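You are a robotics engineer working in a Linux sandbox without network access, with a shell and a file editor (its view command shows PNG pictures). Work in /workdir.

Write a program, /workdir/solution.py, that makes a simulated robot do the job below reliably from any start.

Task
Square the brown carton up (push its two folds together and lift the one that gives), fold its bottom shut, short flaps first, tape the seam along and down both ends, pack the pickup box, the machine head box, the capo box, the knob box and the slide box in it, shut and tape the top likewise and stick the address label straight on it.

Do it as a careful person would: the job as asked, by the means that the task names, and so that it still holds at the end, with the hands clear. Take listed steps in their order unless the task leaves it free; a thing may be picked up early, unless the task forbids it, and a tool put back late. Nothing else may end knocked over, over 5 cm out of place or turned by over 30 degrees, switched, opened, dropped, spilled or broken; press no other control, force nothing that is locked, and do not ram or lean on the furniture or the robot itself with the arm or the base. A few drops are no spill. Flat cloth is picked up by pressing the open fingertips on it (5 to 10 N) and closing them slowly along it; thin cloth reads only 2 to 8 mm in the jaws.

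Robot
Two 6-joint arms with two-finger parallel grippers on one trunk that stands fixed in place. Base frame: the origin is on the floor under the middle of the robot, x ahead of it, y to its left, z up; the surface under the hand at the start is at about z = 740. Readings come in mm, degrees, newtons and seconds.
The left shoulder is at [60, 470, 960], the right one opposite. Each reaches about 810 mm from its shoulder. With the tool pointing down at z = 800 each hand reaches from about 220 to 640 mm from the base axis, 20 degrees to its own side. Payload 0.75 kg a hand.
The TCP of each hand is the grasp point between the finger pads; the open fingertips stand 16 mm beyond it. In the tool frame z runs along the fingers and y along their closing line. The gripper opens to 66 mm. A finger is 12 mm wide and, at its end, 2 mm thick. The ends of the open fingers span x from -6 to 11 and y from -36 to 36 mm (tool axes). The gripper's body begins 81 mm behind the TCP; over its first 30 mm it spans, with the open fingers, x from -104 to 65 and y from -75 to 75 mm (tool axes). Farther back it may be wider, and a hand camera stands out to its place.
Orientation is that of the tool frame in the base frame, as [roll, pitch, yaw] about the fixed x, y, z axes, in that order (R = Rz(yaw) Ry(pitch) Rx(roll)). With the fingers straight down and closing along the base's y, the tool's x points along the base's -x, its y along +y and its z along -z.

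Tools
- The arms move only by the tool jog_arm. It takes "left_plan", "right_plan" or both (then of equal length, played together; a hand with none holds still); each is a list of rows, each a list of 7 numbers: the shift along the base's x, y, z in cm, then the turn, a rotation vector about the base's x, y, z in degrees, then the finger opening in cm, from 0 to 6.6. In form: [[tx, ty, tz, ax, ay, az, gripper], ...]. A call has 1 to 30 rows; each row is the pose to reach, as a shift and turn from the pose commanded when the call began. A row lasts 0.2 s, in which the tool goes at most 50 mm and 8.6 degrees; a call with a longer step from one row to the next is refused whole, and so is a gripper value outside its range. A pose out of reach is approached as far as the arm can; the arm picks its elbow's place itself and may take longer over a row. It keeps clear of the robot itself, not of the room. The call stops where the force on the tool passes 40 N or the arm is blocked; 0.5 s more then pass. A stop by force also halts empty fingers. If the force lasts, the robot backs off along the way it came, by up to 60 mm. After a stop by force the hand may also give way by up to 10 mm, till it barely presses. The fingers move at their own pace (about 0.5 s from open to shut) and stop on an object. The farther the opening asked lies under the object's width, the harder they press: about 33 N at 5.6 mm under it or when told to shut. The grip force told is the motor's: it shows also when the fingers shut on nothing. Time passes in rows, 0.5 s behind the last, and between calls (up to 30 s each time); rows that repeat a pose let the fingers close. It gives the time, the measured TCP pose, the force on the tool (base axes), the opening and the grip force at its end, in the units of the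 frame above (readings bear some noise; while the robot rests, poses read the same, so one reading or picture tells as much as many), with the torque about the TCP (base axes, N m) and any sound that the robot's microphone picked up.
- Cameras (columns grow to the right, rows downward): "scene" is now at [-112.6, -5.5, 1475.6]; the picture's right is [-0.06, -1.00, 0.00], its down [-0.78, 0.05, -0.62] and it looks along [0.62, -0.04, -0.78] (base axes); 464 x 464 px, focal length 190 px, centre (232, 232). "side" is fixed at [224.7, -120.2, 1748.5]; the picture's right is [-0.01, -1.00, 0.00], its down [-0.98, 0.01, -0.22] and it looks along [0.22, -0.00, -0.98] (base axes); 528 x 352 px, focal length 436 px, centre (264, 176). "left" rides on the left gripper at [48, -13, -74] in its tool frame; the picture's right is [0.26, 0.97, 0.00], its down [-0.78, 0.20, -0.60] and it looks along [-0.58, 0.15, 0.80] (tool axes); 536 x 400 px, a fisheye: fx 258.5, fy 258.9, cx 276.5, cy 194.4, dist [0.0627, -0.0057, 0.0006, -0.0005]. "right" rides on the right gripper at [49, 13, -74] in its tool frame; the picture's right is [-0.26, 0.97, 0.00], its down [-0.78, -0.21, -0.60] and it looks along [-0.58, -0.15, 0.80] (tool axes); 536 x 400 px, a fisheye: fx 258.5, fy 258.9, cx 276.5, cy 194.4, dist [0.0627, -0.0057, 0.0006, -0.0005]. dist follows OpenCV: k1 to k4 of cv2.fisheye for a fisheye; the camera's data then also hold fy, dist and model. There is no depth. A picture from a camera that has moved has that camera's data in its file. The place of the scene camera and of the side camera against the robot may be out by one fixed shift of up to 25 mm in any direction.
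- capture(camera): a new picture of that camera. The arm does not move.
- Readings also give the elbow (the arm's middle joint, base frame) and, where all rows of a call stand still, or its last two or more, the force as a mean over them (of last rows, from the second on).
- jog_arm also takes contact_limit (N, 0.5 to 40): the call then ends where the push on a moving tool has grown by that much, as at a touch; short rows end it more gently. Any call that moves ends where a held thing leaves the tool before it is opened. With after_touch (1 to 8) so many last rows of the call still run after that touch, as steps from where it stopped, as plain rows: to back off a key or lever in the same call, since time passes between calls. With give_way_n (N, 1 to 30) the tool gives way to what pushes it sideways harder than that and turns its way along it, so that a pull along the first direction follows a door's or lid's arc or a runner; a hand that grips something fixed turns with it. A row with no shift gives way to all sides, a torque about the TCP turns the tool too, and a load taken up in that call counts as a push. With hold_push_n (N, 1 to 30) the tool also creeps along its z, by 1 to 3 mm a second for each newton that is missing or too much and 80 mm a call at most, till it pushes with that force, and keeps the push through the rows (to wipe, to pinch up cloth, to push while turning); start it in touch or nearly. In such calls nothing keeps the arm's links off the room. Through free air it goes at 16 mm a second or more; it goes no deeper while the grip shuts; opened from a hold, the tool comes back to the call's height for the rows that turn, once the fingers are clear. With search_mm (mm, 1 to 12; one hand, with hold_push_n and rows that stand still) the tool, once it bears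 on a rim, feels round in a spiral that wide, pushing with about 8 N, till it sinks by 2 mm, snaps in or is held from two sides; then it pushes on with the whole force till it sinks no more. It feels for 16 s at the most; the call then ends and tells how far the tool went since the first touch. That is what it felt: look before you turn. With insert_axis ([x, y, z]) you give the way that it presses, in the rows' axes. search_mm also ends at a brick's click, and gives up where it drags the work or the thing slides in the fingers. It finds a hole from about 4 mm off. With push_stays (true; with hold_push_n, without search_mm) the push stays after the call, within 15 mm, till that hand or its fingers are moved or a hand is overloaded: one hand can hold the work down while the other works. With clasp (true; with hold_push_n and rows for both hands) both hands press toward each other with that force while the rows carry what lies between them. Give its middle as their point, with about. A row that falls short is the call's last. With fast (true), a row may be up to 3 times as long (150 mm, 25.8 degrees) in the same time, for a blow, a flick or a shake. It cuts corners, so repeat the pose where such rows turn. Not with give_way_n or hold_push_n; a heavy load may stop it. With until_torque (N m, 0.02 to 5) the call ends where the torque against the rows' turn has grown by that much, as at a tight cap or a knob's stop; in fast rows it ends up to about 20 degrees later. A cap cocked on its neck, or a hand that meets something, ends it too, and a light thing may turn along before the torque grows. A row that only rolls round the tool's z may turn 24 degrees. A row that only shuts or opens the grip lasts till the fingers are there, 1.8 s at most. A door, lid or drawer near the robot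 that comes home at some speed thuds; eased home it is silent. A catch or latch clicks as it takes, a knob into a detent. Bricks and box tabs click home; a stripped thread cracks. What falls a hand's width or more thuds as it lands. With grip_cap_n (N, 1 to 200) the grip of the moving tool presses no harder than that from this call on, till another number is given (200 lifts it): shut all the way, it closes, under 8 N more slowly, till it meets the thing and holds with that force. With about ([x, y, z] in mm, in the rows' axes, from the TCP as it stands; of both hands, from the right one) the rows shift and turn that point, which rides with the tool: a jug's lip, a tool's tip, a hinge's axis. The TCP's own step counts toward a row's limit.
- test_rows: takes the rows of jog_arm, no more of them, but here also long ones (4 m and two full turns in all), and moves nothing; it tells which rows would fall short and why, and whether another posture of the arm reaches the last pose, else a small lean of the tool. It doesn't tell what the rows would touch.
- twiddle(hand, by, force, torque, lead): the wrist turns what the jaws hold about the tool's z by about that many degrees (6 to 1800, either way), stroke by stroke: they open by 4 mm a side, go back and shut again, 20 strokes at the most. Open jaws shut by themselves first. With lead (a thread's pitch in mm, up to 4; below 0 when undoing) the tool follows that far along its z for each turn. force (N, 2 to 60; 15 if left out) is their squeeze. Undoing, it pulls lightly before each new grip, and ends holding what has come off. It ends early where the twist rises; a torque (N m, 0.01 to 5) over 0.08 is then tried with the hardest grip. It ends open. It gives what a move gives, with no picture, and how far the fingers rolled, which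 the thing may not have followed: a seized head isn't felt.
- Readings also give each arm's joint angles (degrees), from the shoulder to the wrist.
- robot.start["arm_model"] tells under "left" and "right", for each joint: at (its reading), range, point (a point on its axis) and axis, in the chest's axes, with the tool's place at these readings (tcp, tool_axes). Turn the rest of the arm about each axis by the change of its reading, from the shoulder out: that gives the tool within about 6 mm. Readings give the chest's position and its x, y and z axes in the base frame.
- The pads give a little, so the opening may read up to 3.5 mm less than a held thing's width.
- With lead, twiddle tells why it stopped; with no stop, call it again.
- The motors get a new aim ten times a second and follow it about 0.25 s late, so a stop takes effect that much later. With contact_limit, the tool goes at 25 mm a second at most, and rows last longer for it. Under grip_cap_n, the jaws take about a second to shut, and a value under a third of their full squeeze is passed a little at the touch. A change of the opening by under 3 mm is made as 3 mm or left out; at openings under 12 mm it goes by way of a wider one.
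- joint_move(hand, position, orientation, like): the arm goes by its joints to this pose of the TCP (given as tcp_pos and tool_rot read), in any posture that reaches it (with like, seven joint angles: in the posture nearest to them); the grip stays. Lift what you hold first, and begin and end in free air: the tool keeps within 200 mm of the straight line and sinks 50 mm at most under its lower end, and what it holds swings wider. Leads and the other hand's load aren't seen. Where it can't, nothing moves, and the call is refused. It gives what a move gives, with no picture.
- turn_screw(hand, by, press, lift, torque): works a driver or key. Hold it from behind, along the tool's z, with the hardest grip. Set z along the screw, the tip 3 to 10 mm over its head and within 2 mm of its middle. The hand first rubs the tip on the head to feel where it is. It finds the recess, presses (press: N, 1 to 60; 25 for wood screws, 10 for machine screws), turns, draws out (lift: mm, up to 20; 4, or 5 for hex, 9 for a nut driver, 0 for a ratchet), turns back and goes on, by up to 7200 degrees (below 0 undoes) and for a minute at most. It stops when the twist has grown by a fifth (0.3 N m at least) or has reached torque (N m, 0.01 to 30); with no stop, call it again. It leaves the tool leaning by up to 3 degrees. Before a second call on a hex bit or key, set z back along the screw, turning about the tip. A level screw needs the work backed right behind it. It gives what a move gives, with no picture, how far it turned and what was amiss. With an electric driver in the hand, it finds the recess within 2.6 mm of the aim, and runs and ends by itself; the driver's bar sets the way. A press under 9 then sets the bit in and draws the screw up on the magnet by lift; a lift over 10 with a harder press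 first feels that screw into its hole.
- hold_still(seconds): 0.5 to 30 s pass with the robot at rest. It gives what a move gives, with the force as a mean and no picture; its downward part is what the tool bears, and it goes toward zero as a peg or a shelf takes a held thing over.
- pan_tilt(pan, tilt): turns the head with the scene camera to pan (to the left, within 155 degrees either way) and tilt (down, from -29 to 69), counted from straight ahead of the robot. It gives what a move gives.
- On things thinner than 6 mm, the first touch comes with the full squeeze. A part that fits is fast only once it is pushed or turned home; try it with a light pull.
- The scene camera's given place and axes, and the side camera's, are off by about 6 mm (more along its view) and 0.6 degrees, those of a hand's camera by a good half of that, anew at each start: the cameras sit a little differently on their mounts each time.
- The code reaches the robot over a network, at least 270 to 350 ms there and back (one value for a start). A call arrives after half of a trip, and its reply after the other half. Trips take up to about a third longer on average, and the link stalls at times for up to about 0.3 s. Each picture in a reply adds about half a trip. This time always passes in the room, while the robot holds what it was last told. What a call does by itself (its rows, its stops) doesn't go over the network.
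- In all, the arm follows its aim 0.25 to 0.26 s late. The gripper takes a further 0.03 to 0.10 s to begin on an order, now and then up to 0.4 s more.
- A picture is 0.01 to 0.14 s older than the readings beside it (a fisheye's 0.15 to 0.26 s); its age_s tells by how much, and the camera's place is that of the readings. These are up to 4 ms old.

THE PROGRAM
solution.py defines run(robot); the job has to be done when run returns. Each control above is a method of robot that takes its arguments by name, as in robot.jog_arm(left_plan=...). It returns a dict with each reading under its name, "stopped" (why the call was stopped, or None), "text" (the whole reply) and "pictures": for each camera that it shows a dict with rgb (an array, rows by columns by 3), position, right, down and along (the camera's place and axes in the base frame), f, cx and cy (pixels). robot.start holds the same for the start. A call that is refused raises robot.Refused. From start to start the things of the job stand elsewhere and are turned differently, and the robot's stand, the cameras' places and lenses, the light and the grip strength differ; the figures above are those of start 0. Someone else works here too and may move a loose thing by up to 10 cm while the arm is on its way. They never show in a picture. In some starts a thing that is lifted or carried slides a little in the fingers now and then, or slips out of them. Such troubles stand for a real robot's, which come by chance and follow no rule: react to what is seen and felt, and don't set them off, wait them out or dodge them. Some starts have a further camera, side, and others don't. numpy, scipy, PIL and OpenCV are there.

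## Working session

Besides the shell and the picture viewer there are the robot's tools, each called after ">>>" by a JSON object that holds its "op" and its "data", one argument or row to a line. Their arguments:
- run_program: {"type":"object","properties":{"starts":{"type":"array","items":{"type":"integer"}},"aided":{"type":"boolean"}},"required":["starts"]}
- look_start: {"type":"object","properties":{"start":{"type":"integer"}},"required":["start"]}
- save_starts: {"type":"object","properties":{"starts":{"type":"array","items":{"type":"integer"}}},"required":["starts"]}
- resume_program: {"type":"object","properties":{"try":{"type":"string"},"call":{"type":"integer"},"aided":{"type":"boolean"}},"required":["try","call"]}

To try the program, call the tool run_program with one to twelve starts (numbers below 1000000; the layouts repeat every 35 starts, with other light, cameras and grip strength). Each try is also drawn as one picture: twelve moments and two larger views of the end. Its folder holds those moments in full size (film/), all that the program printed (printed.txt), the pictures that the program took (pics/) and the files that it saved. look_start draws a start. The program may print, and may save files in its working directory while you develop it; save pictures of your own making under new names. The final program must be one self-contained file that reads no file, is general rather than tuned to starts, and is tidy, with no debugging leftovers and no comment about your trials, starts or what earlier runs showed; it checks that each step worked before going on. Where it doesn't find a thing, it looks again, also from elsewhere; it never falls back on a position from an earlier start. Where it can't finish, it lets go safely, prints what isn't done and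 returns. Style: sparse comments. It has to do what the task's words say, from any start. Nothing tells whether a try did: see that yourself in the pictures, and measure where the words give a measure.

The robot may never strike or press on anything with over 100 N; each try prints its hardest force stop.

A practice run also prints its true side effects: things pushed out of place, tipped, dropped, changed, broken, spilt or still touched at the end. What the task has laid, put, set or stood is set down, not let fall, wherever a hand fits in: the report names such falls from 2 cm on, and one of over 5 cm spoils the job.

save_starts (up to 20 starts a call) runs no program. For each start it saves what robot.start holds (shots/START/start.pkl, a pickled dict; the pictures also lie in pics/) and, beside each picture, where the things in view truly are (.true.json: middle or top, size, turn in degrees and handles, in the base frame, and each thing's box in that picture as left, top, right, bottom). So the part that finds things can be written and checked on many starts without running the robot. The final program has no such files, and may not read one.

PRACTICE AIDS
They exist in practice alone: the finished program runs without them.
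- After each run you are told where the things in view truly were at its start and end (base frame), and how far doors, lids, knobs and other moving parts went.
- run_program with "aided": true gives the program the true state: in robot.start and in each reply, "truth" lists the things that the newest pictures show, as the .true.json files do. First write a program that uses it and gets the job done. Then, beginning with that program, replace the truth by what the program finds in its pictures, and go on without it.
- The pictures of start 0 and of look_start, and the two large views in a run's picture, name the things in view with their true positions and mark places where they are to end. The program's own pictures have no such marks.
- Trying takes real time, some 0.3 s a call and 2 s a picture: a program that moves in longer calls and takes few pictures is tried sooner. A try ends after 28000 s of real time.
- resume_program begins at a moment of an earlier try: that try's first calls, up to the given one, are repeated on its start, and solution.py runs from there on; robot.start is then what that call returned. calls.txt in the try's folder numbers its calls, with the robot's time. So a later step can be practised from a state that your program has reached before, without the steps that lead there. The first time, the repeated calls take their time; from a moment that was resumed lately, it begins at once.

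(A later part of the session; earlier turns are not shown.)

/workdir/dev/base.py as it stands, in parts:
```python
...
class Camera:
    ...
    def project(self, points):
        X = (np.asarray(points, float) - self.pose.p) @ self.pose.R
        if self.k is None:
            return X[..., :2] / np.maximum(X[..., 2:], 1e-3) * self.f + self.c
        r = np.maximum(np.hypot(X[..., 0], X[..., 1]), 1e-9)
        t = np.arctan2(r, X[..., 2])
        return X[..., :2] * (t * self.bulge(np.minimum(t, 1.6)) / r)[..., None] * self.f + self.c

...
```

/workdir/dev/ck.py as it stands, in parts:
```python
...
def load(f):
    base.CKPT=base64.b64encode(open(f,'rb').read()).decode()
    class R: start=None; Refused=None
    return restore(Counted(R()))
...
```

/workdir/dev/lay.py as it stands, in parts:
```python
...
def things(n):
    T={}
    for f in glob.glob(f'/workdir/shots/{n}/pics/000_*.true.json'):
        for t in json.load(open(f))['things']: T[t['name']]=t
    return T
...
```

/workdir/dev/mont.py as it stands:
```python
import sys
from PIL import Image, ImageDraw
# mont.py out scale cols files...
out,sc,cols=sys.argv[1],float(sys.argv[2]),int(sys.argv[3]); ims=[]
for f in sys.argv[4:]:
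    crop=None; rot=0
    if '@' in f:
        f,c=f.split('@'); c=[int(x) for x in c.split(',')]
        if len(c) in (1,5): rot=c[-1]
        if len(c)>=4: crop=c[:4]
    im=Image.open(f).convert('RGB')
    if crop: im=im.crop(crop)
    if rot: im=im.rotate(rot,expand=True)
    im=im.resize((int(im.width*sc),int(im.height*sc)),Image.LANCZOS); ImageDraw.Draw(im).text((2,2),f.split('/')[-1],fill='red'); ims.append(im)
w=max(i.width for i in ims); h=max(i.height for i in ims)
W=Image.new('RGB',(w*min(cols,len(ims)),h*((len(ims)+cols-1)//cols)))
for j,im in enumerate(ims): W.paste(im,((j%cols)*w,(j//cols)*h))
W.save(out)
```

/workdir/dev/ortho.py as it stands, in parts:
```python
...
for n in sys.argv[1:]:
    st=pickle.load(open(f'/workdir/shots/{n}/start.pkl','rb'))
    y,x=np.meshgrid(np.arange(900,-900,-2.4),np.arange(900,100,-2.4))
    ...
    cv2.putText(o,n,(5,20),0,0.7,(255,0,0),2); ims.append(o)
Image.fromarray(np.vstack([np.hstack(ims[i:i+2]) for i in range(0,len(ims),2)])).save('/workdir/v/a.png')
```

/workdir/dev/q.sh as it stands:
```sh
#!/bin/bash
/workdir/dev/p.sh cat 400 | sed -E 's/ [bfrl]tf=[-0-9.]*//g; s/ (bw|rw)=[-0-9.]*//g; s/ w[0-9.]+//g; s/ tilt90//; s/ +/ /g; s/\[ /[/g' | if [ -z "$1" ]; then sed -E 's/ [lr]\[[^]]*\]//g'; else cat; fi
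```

View /workdir/start0/pics/000_scene.png

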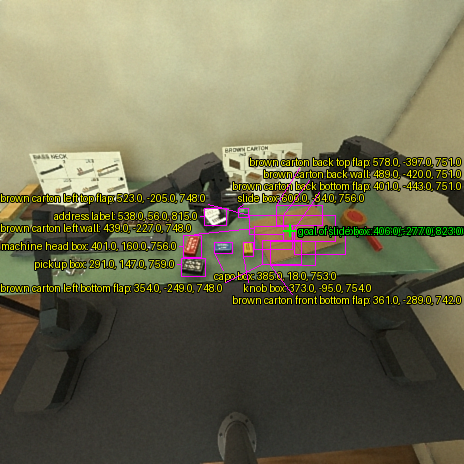

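View /workdir/start0/pics/000_side.png

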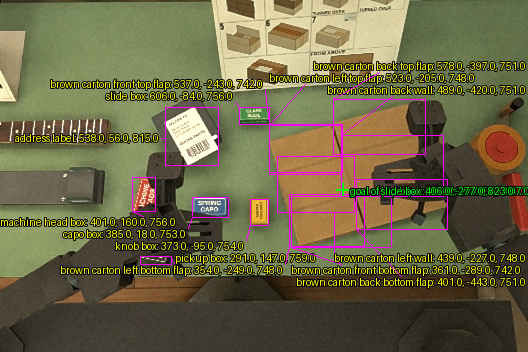

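```bash
cd /workdir/dev; for f in e10.py e11.py e12.py e13.py; do echo "#### $f"; cat $f; done; ls ../runs | tr '\n' ' '; for r in 021 024; do cut -c1-260 ../runs/${r}_*/log.txt | sed -E 's/ [bfrl]tf=[-0-9.]*//g; s/ +/ /g' | head -40; done
```

```text
#### e10.py
u=Rz(-72)@EX; c=V(449,-114,752.5)
def run(robot):
    robot=Counted(robot); rig=Rig(robot); L,R=rig.arms; cal20(rig)
    hold=Pose(V(-60,-18.4,0),pointing(0,58))
    at=lambda s,h,phi: gun_at(c+u*s+EZ*h,-EZ,-u,phi)@hold
    av=[R.balls(R.ik(at(s,h,-30),R.q)) for s in (130,180,230) for h in (0,70)]
    goto(rig,{R:Pose(V(480,-500,950),pointing(7,30)),L:view(L,c+u*170+EZ*10,V(0.1,-0.9,-0.3),270,780,av)})
    g=truth(snap(rig,'right')).get('red tape gun') or dict(centre=[584,-495,769],yaw=7)
    G=Pose(g['centre'],Rz(g['yaw']))
    T=G@hold
    goto(rig,{R:T+EZ*60},55); rig.settle(R)
    rig.move({R:T},step=10)
    rig.fingers(R,0); gstate(rig,'shut')
    R.load=0.5
    rig.move({R:T+EZ*80},step=8); gstate(rig,'lift')
    rig.move({R:T+EZ*200}); gstate(rig,'lift2')
    goto(rig,{R:at(230,80,-30)}); rig.move({R:at(230,25,-30)}); rig.settle(R); gstate(rig,'over')
    snap(rig,'left')
    checkpoint('a',rig,robot)
    for h in (5,0,-5,-10):
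        rig.move({R:at(230,h,-30)},step=4); gstate(rig,f'h{h}')
    snap(rig,'left')
    for s in (210,190,160,130):
        rig.move({R:at(s,-10,-30)},step=5); gstate(rig,f's{s}'); log(cstate(rig.reply)[:30],sounds(rig))
    snap(rig,'left')
    checkpoint('b',rig,robot)
    rig.move({R:at(125,30,-30)},step=5); gstate(rig,'up'); log(cstate(rig.reply)[:30],sounds(rig)); snap(rig,'left')
    rig.move({R:at(160,70,-30)},step=5); gstate(rig,'back'); log(cstate(rig.reply)[:30],sounds(rig)); snap(rig,'left')
    rig.move({R:at(210,70,-30)},step=5); gstate(rig,'back'); log(cstate(rig.reply)[:30],sounds(rig)); snap(rig,'left')
#### e11.py
def wander(rig,robot,A,name,n,rng,zmin,out):
    for i in range(n):
        for k in range(100000):
            q=A.q+rng.uniform(-1,1,6)*(V(25,20,30,70,50,70) if i%3 else V(4,3,4,8,8,10))
            if np.any(q<Q_LOW+8) or np.any(q>Q_HIGH-8): continue
            ok=True
            for t in (0.33,0.66,1):
                p,e,w,_=A.chain(A.q+(q-A.q)*t)
                if not((zmin if t==1 else zmin-60)<p.p[2]<1250 and 280<p.p[0]<580 and 60<A.side*p.p[1]<620 and w[2]>930 and np.linalg.norm(w-A.shoulder)<590 and np.linalg.norm(p.p-e)>330): ok=False
            if ok: break
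        rig.swing({A:q})
        t=truth(rig.reply).get(name)
        out.append(dict(h=A.name,name=name,q=A.q_now,cmd=A.q,raw=(A.raw.p,A.raw.R),t=t,F=A.force,M=A.moment,stop=rig.reply['stopped']))
        pickle.dump(out,open('data.pkl','wb'))
def run(robot):
    robot=Counted(robot); rig=restore(robot); L,R=rig.arms
    rng=np.random.default_rng(2); out=[]
    t=truth(snap(rig,'side'))['capo box']; c=V(*t['centre'])
    head=heading(c-L.shoulder); yaw=head+wrap(t['yaw']-head,180)
    T=Pose(c+EZ*3,pointing(yaw,10))
    goto(rig,{L:T+EZ*100}); rig.move({L:T+EZ*40}); rig.settle(L); rig.move({L:T},step=10); rig.fingers(L,0); log(L.width)
    rig.move({L:T+EZ*200}); snap(rig,'left')
    wander(rig,robot,L,'capo box',60,rng,930,out)
    snap(rig,'left')
    goto(rig,{L:Pose(V(300,550,1050),pointing(0,0))})
    snap(rig,'right')
    wander(rig,robot,R,'red tape gun',60,rng,1060,out)
    snap(rig,'right')
#### e12.py
u=Rz(-72)@EX; v=Rz(-72)@EY; c=V(449,-114,752.5)
def run(robot):
    robot=Counted(robot); rig=restore(robot); L,R=rig.arms
    hold=held(rig)
    rig.move({L:L.aim+EZ*60}); goto(rig,{L:Pose(V(350,400,1000),pointing(-20,20))})
    rig.move({R:R.aim+EZ*60})
    for name,P,d,phi,ln in (('end',c-u*40+v*35-EZ*3,-v,-10,120),('flap',c+u*260-v*112,-u,-25,140),('back',c+u*100,-u,-25,-100)):
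        at=lambda s,h: gun_at(P+d*s+EZ*h,-EZ,d,phi)@hold
        q=start_for(R,[at(0,80),at(0,-20),at(ln,-20),at(ln,60)]); log(name,q)
        rig.swing({R:q})
        rig.move({R:[at(0,10)]}); rig.move({R:at(0,-18)},step=4); rig.take(robot.hold_still(seconds=2)); gstate(rig,'press')
        rig.move({R:at(ln,-18)},step=5); gstate(rig,'drawn'); log(sounds(rig))
        rig.move({R:at(ln,50)},step=5); gstate(rig,'up'); log(cstate(rig.reply)); snap(rig,'side','scene')
#### e13.py
def run(robot):
    robot=Counted(robot); rig=restore(robot); L,R=rig.arms
    yaw,u,v,A,B,th0=geo(rig)
    rig.move({R:R.aim+(u*12+EZ*6)},step=4)
    rig.move({R:R.aim+(u*60+EZ*30)},step=6); show(rig,'off',R)
    rig.move({L:L.aim+(-u*40+EZ*120),R:R.aim+EZ*60}); snap(rig,'side')
    yaw,u,v,A,B,th=geo(rig)
    furnish(rig,truth(rig.reply)); rig.room.put('carton',Pose((A+B)/2+EZ*80,Rz(yaw)),(250,262,165))
    c=(A+B)/2+EZ*80+u*80*cosd(th)
    clasp_turn(rig,c+EZ*10,u,122,-90,V(430,-90,740+132)+v*10,740+175,yaw_by=-12,pics=('scene',))
    snap(rig,'side'); show(rig,'end')
    for t in truth(rig.reply).values():
        if 'carton' in t['name']: log({k:x for k,x in t.items() if k!='box'})
    checkpoint('d',rig,robot)
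003_start0 004_start0 005_start5 006_start20 007_start20 008_start20 009_start14 010_start20 010_start55 011_start20 012_start20 013_start20 014_start20 015_start20 016_start20 017_start20 018_start20 019_start20 020_start20 021_start20 022_start20 023_start20 024_start20 025_start20 026_start20 027_start20 028_start20 029_start20 030_start20 031_start20 032_start20 033_start20 034_start20 035_start20 036_start20 037_start20 038_start20 039_start20 040_start20 041_start20 042_start20 043_start20 044_start20 045_start20 046_start20 047_start20 048_start20 049_start20 rest t143 | C[449, -75, 742] yaw-70 tilt0 fbf=0.3 lbf=0 lw=37.8 rbf=-0.8 rw=37.8 
cradle t147 l[395.1 48.3 758.2] e[-0.6 0. -5.6] F[0.5 1.2 1.9] w0.0 r[ 532. -309.1 840.7] e[-2.4 0.5 -3.1] F[ 1.5 -0.2 0.5] w45.0 | C[449, -75, 742] yaw-70 tilt0 bbf=0 bw=142.2 lbf=0 lw=37.8 rbf=-0.8 rw=37.8 
th50 t150 r[ 524.2 -280.2 865.3] e[ 0.6 -0.1 1.7] F[ 6.3 -1.3 -1.9] w45.1 | C[448, -74, 742] yaw-70 tilt0 bw=135.9 lbf=0 lw=44.1 rbf=-0.8 rw=44.1 
th60 t151 r[ 517.2 -259.8 879.2] e[ 1.5 -1.6 1.4] F[ 6.8 -1. -2.3] w45.1 | C[449, -75, 742] yaw-70 tilt0 bw=124.7 lbf=0 lw=55.3 rbf=-0.8 rw=55.3 
th70 t153 r[ 508.2 -235.8 889.4] e[ 1.3 -1.9 1.5] F[ 6. -0.5 -1.5] w45.1 | C[449, -76, 742] yaw-70 tilt0 bw=112.2 lbf=0 lw=67.8 rbf=-0.8 rw=67.8 
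th80 t156 r[ 500.8 -211.9 899.2] e[ 3.1 -3.2 6.5] F[ 6.6 -1.7 1.9] w45.2 | C[449, -76, 742] yaw-70 tilt0 bw=100.9 lbf=0 lw=79.1 rbf=-0.7 rw=79.1 
th90 t157 r[ 491.6 -184.4 903.6] e[ 3.5 -2. 11. ] F[ 4.9 -1.6 4.4] w45.6 | C[450, -77, 742] yaw-70 tilt0 bw=88.6 lbf=0 lw=91.4 rbf=-0.7 rw=91.4 
left off t164 r[ 491.2 -183.7 903.7] e[ 3.1 -1.3 11.1] F[ 2.8 -1.2 2.5] w45.5 | C[450, -77, 742] yaw-70 tilt0 bbf=0 bw=88.5 fbf=0.3 rbf=-0.7 rw=91.5 
CHECKPOINT b 79
firm t166 r[ 492.3 -182.4 902. ] e[ 2.5 4.8 18.4] F[-3.5 -2.4 17.4] w46.5 | C[450, -77, 742] yaw-70 tilt0 bbf=0 bw=87.8 fbf=0.3 lbf=0 lw=92.2 rbf=-0.7 rw=92.2 
[ 82.4 17. 117.3 92.9 -58.8 -49.5]
flap45 t179 l[311.8 -25.2 822.2] e[-4.4 -0.2 -2.1] F[-4.5 7.5 1.9] w0.0 r[ 493.7 -184.1 902. ] e[ 3.9 3.1 18.3] F[-3.5 -3.3 18.7] w46.3 | C[450, -77, 742] yaw-70 tilt0 bbf=0 bw=88.6 fbf=0.3 lbf=36.6 lw=91.5 rbf=-0.7 rw=91.5 
 back-10 t181 | C[450, -77, 742] yaw-70 tilt0 bbf=0 bw=88.5 fbf=0.3 lbf=15.6 lw=91.5 rbf=-0.7 rw=91.5 
flap90 t185 l[351.5 -37. 823.7] e[-6.5 -4.7 -0.6] F[-4.4 4.1 1.9] w0.0 r[ 494. -184.1 902.1] e[ 4.2 3.1 18.5] F[-1. -1.8 17.1] w46.3 | C[451, -76, 742] yaw-70 tilt0 bbf=0 bw=88.6 fbf=0.3 lbf=74.5 lw=91.4 rbf=-0.7 rw=91.4 
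CHECKPOINT f90 89
 back5 t189 | C[452, -76, 742] yaw-70 tilt0 bbf=0 bw=88.7 fbf=0.3 lbf=37.4 lw=91.4 rbf=-0.7 rw=91.4 
flap115 t193 l[372. -26.8 822.7] e[-7.7 -4.8 -1.6] F[-2.3 -6.4 -4.2] w0.0 r[ 495.1 -184.3 902.1] e[ 5.3 2.8 18.4] F[ 0.7 -1.5 16.7] w46.0 | C[454, -74, 742] yaw-72 tilt0 bbf=-0.4 bw=89.3 fbf=0.3 lbf=90.5 lw=90.8 rbf=-0.7 rw=90.8 
CHECKPOINT f115 92
 back30 t197 | C[455, -74, 742] yaw-72 tilt0 bbf=-0.5 bw=89.3 fbf=0.3 lbf=46.8 lw=90.7 rbf=-0.7 rw=90.7 
flap135 t201 l[384.8 -12.6 823.3] e[-7.9 -4.9 -1. ] F[-1.1 -6.8 -3.9] w0.0 r[ 496.2 -184.9 902.2] e[ 6.3 2.3 18.5] F[ 1.6 -0.7 17. ] w46.3 | C[461, -72, 742] yaw-75 tilt0 bbf=-0.7 bw=89.7 fbf=0.3 lbf=95.7 lw=90.3 rbf=-0.7 rw=90.3 
CHECKPOINT f135 95
 back50 t205 | C[461, -71, 742] yaw-75 tilt0 bbf=-1 bw=89.8 fbf=0.3 lbf=51.7 lw=90.2 rbf=-0.7 rw=90.2 
CHECKPOINT c 98
STOP stopped in row 4 (right hand): the held thing left the tool; the commanded pose is now the measured one []
ease t209 r[ 497.3 -195. 903.5] e[ 3.4 3.4 13.9] F[2.8 2.8 5.1] w44.7 | C[460, -73, 742] yaw-76 tilt0 bbf=-1 bw=93.2 fbf=-0.1 lbf=51.7 lw=86.8 rbf=-0.7 rw=86.8 
ease t211 r[ 504.4 -216.1 912.6] e[ 3.6 1.1 13. ] F[ 0.6 0.4 -2. ] w44.1 | C[460, -78, 742] yaw-76 tilt1 bbf=-1 bw=94.4 fbf=-1.8 lbf=51.6 lw=85.6 rbf=-0.7 rw=85.6 
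off t214 r[ 517.9 -253.4 933.7] e[ 3.5 1.4 14. ] F[-0.2 0.7 -2.1] w44.1 | C[460, -78, 742] yaw-76 tilt1 bbf=-1 bw=94.4 fbf=-1.8 lbf=51.6 lw=85.6 rbf=-0.7 rw=85.6 
```

```bash
cd /workdir/dev; python3 -c "
from lay import *
for n in range(35):
    T=things(n); s=f'{n:2d} '
    for k in ('brown carton','address label','red tape gun'):
        t=T.get(k); s+= (f\"{k.split()[-1][:3]}({t['centre'][0]:.0f},{t['centre'][1]:.0f},{t['yaw']:.0f}) \" if t else '-').ljust(21)
    for k in ('pickup','machine head','capo','knob','slide'):
        t=T.get(k+' box'); s+= (f\"{t['centre'][0]:.0f},{t['centre'][1]:.0f} \" if t else '-').ljust(9)
    print(s)
print(set(things(3)))
"
```

```text
 0 car(449,-266,-75)    lab(538,56,-60)      -                    291,147  401,160  385,18   373,-95  606,-84  
 1 car(438,-217,-67)    lab(604,77,-61)      -                    350,136  455,163  606,-79  485,35   379,-15  
 2 car(412,-52,-85)     lab(584,273,-98)     -                    314,264  439,281  366,119  666,139  536,142  
 3 car(428,-295,-90)    lab(527,24,-93)      -                    332,25   425,101  350,-109 346,160  463,-110 
 4 -                    lab(584,133,-90)     gun(499,-593,13)     352,203  473,198  355,30   429,-33  665,-127 
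 5 car(460,-280,-90)    lab(570,20,-90)      -                    329,28   469,115  329,-99  475,-88  638,-185 
 6 -                    lab(594,35,-79)      -                    347,170  464,0    384,-96  505,-86  605,-95  
 7 -                    lab(597,100,-106)    -                    345,184  454,183  620,-61  467,-40  431,64   
 8 car(431,-95,-79)     lab(547,245,-81)     -                    341,294  438,252  321,92   442,117  591,120  
 9 -                    lab(607,31,-86)      -                    430,-12  414,126  323,-82  507,-63  606,-99  
10 car(444,-293,-87)    lab(597,43,-101)     -                    386,151  495,45   331,5    433,-111 642,-175 
11 car(397,-192,-68)    lab(578,171,-73)     -                    425,102  445,238  347,32   497,52   627,-131 
12 car(386,-117,-71)    lab(528,229,-87)     -                    283,275  421,298  388,152  500,97   589,50   
13 -                    lab(609,91,-121)     gun(506,-615,-9)     351,77   483,89   464,222  445,-37  669,-123 
14 car(454,-138,-90)    lab(557,184,-100)    -                    292,195  388,191  311,38   451,69   616,55   
15 -                    lab(570,120,-90)     -                    359,172  445,130  330,-47  487,-22  619,-41  
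16 car(362,-279,-58)    lab(537,40,-73)      -                    339,173  408,35   307,-5   537,-139 516,190  
17 -                    lab(570,20,-90)      -                    326,0    470,106  370,-88  654,-163 420,-8   
18 car(480,-218,-96)    lab(523,93,-88)      -                    343,64   443,165  568,-8   441,-38  298,-227 
19 car(399,-213,-88)    lab(524,190,-86)     -                    381,262  350,140  303,-13  387,-8   544,59   
20 car(449,-114,-72)    lab(580,274,-99)     -                    465,287  428,164  327,122  588,58   621,-58  
21 car(349,-101,-87)    lab(576,178,-106)    -                    286,120  482,318  396,110  569,-86  375,219  
22 -                    lab(519,185,-96)     -                    332,221  437,58   306,29   589,-37  611,70   
23 car(358,-119,-76)    lab(569,150,-71)     -                    303,216  442,234  543,-36  349,67   404,136  
24 car(324,-131,-1)     lab(506,249,-96)     -                    342,125  321,325  459,111  298,219  550,118  
25 car(411,-191,-69)    lab(533,125,-107)    -                    313,223  409,158  295,84   411,8    550,-8   
26 -                    lab(520,-30,-90)     -                    303,52   420,-19  320,-138 470,-165 635,-149 
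27 car(410,-130,-90)    lab(520,170,-90)     -                    288,184  415,273  315,21   335,94   409,156  
28 car(399,-170,-81)    lab(458,78,-90)      -                    347,134  494,226  368,36   410,293  653,108  
29 car(372,-229,-76)    lab(528,129,-84)     -                    419,50   537,5    321,32   311,187  544,-121 
30 car(372,-224,-88)    lab(446,59,-113)     -                    305,80   314,172  300,-32  492,216  548,-181 
31 -                    lab(578,-27,-71)     -                    314,103  438,-15  336,-45  347,-156 643,-151 
32 -                    lab(520,170,-90)     -                    394,148  418,266  289,74   419,43   592,52   
33 car(462,-90,-89)     lab(627,212,-79)     -                    345,211  479,215  389,91   513,127  600,93   
34 car(360,-180,-90)    lab(470,120,-90)     -                    421,4    542,6    365,104  364,224  536,-112 
{'brown carton left bottom flap', 'brown carton front bottom flap', 'address label', 'brown carton back wall', 'pickup box', 'brown carton inside', 'knob box', 'brown carton back bottom flap', 'label feeder', 'machine head box', 'brown carton left top flap', 'slide box', 'brown carton front top flap', 'brown carton', 'brown carton left wall', 'capo box'}
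```

```bash
cd /workdir/dev; cat ortho.py; cat > gunpos.py <<'E'
from base import *
from PIL import Image
ims=[]
for n in range(35):
    s=pickle.load(open(f'/workdir/shots/{n}/start.pkl','rb'))
    c=Camera(s['pictures']['side' if 'side' in s['pictures'] and 0 else 'scene'])
    X,Y=np.meshgrid(np.arange(800,150,-5.),np.arange(700,-800,-5.),indexing='ij')
    uv=c.project(np.stack([X,Y,X*0+755],-1)).astype('f4')
    im=cv2.remap(c.rgb,uv[...,0],uv[...,1],cv2.INTER_LINEAR)
    for x in (300,500,700): im[(800-x)//5,::4]=255
    for y in (-600,-400,-200,0,200,400): im[::4,(700-y)//5]=255
    cv2.putText(im,str(n),(2,14),0,0.5,(255,255,0),1); ims.append(im)
Image.fromarray(np.vstack([np.hstack(ims[i*5:i*5+5]) for i in range(7)])).save('/workdir/v/a.png')
E
python3 gunpos.py
```

```text
from base import *
import sys,pickle
from PIL import Image
ims=[]
for n in sys.argv[1:]:
    st=pickle.load(open(f'/workdir/shots/{n}/start.pkl','rb'))
    y,x=np.meshgrid(np.arange(900,-900,-2.4),np.arange(900,100,-2.4))
    pts=np.stack([x,y,np.full_like(x,745)],-1); o=None
    for k in ('scene','side'):
        c=Camera(st['pictures'][k]); m=c.project(pts).astype(np.float32)
        im=cv2.remap(np.array(c.rgb),m[...,0],m[...,1],cv2.INTER_CUBIC); ok=cv2.remap(np.ones(c.rgb.shape[:2],np.uint8),m[...,0],m[...,1],cv2.INTER_NEAREST)>0
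        o=im if o is None else np.where(ok[...,None],im,o)
    o=o.copy()
    for g in range(-800,801,200): o[::4,int((900-g)/2.4)]=(255,255,255) if g else (255,0,0)
    for g in range(200,801,200): o[int((900-g)/2.4),::4]=(255,255,255)
    cv2.putText(o,n,(5,20),0,0.7,(255,0,0),2); ims.append(o)
Image.fromarray(np.vstack([np.hstack(ims[i:i+2]) for i in range(0,len(ims),2)])).save('/workdir/v/a.png')
```

View /workdir/v/a.png

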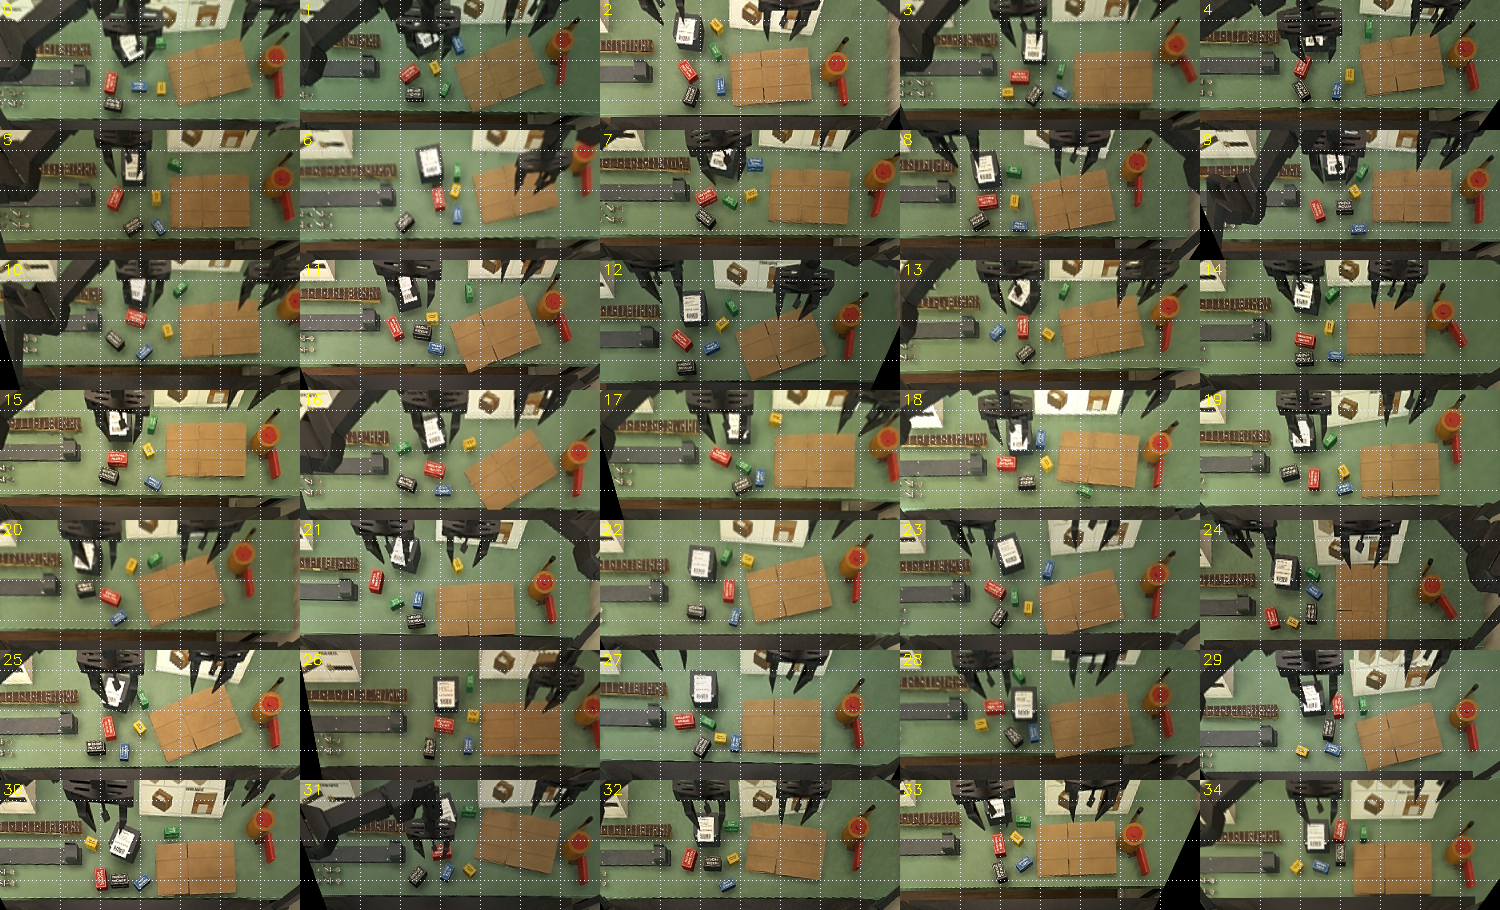

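```bash
cd /workdir; cut -c1-300 runs/049_start20/log.txt | sed -E 's/ [bfrl][tb]f=[-0-9.]*//g; s/ (bw|rw)=[-0-9.]*//g; s/ +/ /g; s/\[ /[/g' | awk 'NR<=10 || NR>=24'; grep -l "flap135" dev/*.py; grep -n "cradle" dev/*.py | head -3
```

```text
STOP out of reach ["left hand out of reach, approached as far as the arm can: row 7 (row 7: the arm can't take that pose from this posture; short by 21.0 mm and 6.0 degrees)"]
TRAVEL MISS left out of reach [44.9 34.6 101.3 -107.1 0.9 0.1] [45. 33.8 101. -99.3 -18.5 -7.2]
CHECKPOINT a 5
STOP stopped in row 1 (right hand): the force on the tool passed its limit at 40 N (the readings are from after the stop); the commanded pose is now the measured one []
TRIAL 45 90 0 49 0 66
down t26 l[410.8 17. 777.5] e[7.7 -10.5 28.8] F[-9.3 7.4 19.1] w0.0 r[561.6 -414.4 780.9] e[15. 0.1 29.9] F[-8.9 1.7 21.2] w65.8 | C[449, -114, 742] yaw-72 tilt0 lw=2 
touch t28 l[412.6 -2.6 765.9] e[2.7 -9.1 17.2] F[-3.8 2.9 6.9] w0.0 r[558. -396.9 779.2] e[18.1 -3.2 28.2] F[8. -4.2 8.5] w66.0 | C[449, -114, 742] yaw-72 tilt0 lw=2 
s22 z-2 t30 l[414.8 -5.1 761.3] e[3.1 -5.9 11.6] F[-3.5 3.5 3.1] w0.0 r[552.6 -385.1 779.3] e[17.1 -4.8 26.3] F[8.4 -3.5 7.1] w66.0 | C[449, -114, 742] yaw-72 tilt0 lw=2 
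s22 z14 t32 l[414.9 -5.3 761. ] e[3.2 -6.1 11.3] F[-2.7 1.9 2.3] w0.0 r[544.9 -380.9 781.3] e[9.4 -0.5 12.3] F[6.6 -1.1 -1.2] w66.0 | C[449, -114, 742] yaw-72 tilt0 lw=2 
s22 z26 t34 l[415.1 -5.5 761. ] e[3.4 -6.3 11.3] F[-1.9 3.7 2.2] w0.0 r[542.6 -380.7 788.8] e[7.1 -0.4 7.7] F[5. -0.5 -2.7] w66.0 | C[449, -114, 742] yaw-72 tilt0 lw=2 
touch t73 l[402.6 43.2 760.9] e[0.4 -0.2 0.4] F[1.2 -1.3 4.1] w0.0 r[508.8 -403.8 759.9] e[0.3 0.2 0.3] F[-0.9 1.4 1.9] w66.0 | C[431, -100, 742] yaw-77 tilt0 lw=2 
s22 z-2 t76 l[409.2 20.8 762. ] e[6.9 2. 14.1] F[-4. 8.8 11.6] w0.0 r[500.8 -385.6 759.5] e[5.7 -14. 5.6] F[5.5 -11.1 12.6] w65.9 | C[431, -100, 742] yaw-77 tilt0 lw=2 
s22 z14 t78 l[409.1 20.5 762. ] e[6.8 1.7 14.1] F[-4.2 7.4 12.2] w0.0 r[491. -376.6 760.2] e[-4.1 -5. -9.7] F[3.7 -1.2 -2.8] w66.0 | C[425, -91, 742] yaw-75 tilt0 lw=2 
s22 z26 t79 l[409. 20.1 761.8] e[6.7 1.3 14. ] F[-3.4 7.1 11.3] w0.0 r[491.9 -376.1 771.6] e[-3.2 -4.4 -10.3] F[3.8 0.3 -2.8] w66.0 | C[425, -91, 742] yaw-75 tilt0 lw=2 
s34 z26 t80 l[409.1 19.9 761.8] e[6.8 1.1 14. ] F[-3.5 8.2 12.3] w0.0 r[491.2 -365.4 772.6] e[-1.1 -5.5 -9.3] F[5.2 -0.7 -3. ] w66.0 | C[424, -89, 742] yaw-74 tilt0 lw=2 
s44 z26 t82 l[409.3 19.8 761.8] e[7. 1. 14.] F[-4.5 8.5 13.6] w0.0 r[489. -356.2 772.2] e[-1.1 -6. -9.7] F[4.8 -1.9 -1.2] w66.0 | C[420, -84, 743] yaw-74 tilt0 lw=2 
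TRIAL 35 90 0 49 0 66
down t94 l[405.8 15.7 754.4] e[0.1 -1.5 4.2] F[-4. 5.1 6.6] w0.0 r[520.8 -431.6 758.3] e[1.3 -0.3 7.3] F[-8.7 -2.3 13.3] w66.0 | C[442, -125, 742] yaw-76 tilt0 lw=2 
touch t96 l[414.5 0.3 754.5] e[3.5 4.4 4.3] F[-6. 10.9 10.3] w0.0 r[519.4 -418.4 759. ] e[5.2 -8.4 8. ] F[4.7 -8. 3.2] w66.0 | C[442, -126, 742] yaw-76 tilt0 lw=2 
s22 z-2 t98 l[416.7 -4. 754.5] e[4.1 6. 3.2] F[-8.5 13.5 10. ] w0.0 r[517.1 -412.3 759. ] e[6.3 -15.9 5.9] F[7.3 -10.2 -0.4] w65.9 | C[447, -129, 742] yaw-74 tilt0 lw=2 
s22 z14 t100 l[416.9 -4. 754.6] e[4.4 5.9 3.3] F[-6.4 14.3 9.7] w0.0 r[514.3 -412.4 771.1] e[3.4 -16. 2.1] F[6.8 -10.8 -3.1] w66.0 | C[447, -129, 742] yaw-74 tilt0 lw=6.3 
s22 z26 t101 l[417. -4.2 754.6] e[4.5 5.7 3.3] F[-6.5 12.7 8.7] w0.0 r[513.6 -411.8 782.8] e[2.8 -15.4 1.8] F[5.1 -8.5 -2.6] w66.0 | C[448, -129, 744] yaw-74 tilt1 lw=7.8 
s34 z26 t102 l[417.1 -4.3 754.5] e[4.6 5.6 3.2] F[-6.5 14.9 9.8] w0.0 r[514.6 -409.7 784.1] e[6.7 -25. 3. ] F[8.1 -16.1 -0.7] w66.0 | C[448, -129, 742] yaw-74 tilt0 lw=11 
CHECKPOINT open 69
th30 t106 l[415.8 -0.6 754.7] e[5.2 1.6 4.5] F[2.9 -1.5 1. ] w0.0 r[511.1 -393.2 831. ] e[3.6 -10.4 0. ] F[6. -6.1 -0.2] w66.0 | C[447, -126, 745] yaw-74 tilt1 lw=25.7 
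th45 t108 l[415.6 0. 754.5] e[5. 2.2 4.3] F[3. -0.9 -0.7] w0.0 r[508.1 -366.2 864.8] e[6.9 -8.6 -0.2] F[6.6 -3.6 -1.7] w66.0 | C[448, -125, 742] yaw-73 tilt1 lw=43.5 
th60 t110 l[415.5 0.3 754.5] e[4.9 2.5 4.3] F[1.8 -1.5 -1.3] w0.0 r[502. -334.2 892.3] e[9.1 -9.6 1.3] F[5.7 -4.4 0.5] w66.0 | C[449, -125, 743] yaw-73 tilt1 lw=58.8 
th75 t112 l[415.2 0.7 754.5] e[4.6 2.9 4.3] F[1.9 -0.7 -1.6] w0.0 r[493.5 -294.5 910.9] e[10.2 -8.3 3.4] F[5.1 -3.2 2.6] w66.0 | C[450, -125, 743] yaw-72 tilt2 lw=75 
th90 t114 l[415.5 1.6 754.4] e[4.9 3.8 4.2] F[-1.3 3. -0.2] w0.0 r[488.2 -263.6 914.8] e[15.1 -18.6 1.8] F[6.6 -7.9 3.5] w66.0 | C[460, -137, 743] yaw-71 tilt1 lw=92.6 
CHECKPOINT up 76
```

```bash
cd /workdir; cat dev/e9.py; ls runs/049_start20 runs/049_start20/pics; python3 dev/mont.py v/a.png 1.0 2 $(ls runs/049_start20/pics/*_left.png | tail -1) $(ls runs/049_start20/pics/*_right.png | tail -3)
```

```text
def run(robot):
    robot=Counted(robot); rig=restore(robot); L,R=rig.arms
    rig.move({R:R.aim+(-EZ*9+Rz(-70)@EX*5)},step=4); snap(rig,'side','left'); show(rig,'firm',R)
    yaw,u,v,A,B,th0=geo(rig)
    H=A-52*v+EZ*75
    RF=pointing(yaw+55,68,0)
    def fl(a,r=55,off=7): return tip(H+r*(-v*cosd(a)+u*sind(a))+off*(-u*cosd(a)-v*sind(a)),RF)
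    pre=fl(-25)+(-u*30+EZ*120)
    q=start_for(L,[pre,fl(-25),fl(0),fl(45),fl(90),fl(135)]); log(q)
    rig.swing({L:q}); rig.move({L:[fl(-25)+(-u*20),fl(-15)]}); snap(rig,'left')
    now=-15
    for top in (45,90,115,135):
        rig.move({L:[fl(a) for a in np.linspace(now,top,8)]},step=8); show(rig,f'flap{top}',L,R)
        if top>=90: snap(rig,'left'); checkpoint(f'f{top}',rig,robot)
        now=max(top-85,-10)
        rig.move({L:[fl(a) for a in np.linspace(top,now,8)]},step=8); show(rig,f'  back{now}')
    snap(rig,'left','side')
    checkpoint('c',rig,robot)
    rig.move({R:R.aim+(u*12+EZ*6)},step=4); show(rig,'ease',R)
    rig.move({R:R.aim+(u*20+EZ*10)},step=4); show(rig,'ease',R)
    rig.move({R:R.aim+(u*40+EZ*20)},step=4); show(rig,'off',R); snap(rig,'left')
runs/049_start20:
calls.txt
ck_a.pkl
ck_open.pkl
ck_up.pkl
film
film.png
log.txt
pics
printed.txt
solution.py

runs/049_start20/pics:
000_left.json
000_left.png
000_right.json
000_right.png
000_scene.json
000_scene.png
000_side.json
000_side.png
016_left.json
016_left.png
017_right.json
017_right.png
029_scene.json
029_scene.png
037_left.json
037_left.png
038_right.json
038_right.png
049_scene.json
049_scene.png
057_left.json
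057_left.png
058_right.json
058_right.png
069_scene.json
069_scene.png
076_left.json
076_left.png
077_right.json
077_right.png
083_scene.json
083_scene.png
084_right.json
084_right.png
091_scene.json
091_scene.png
092_right.json
092_right.png
```

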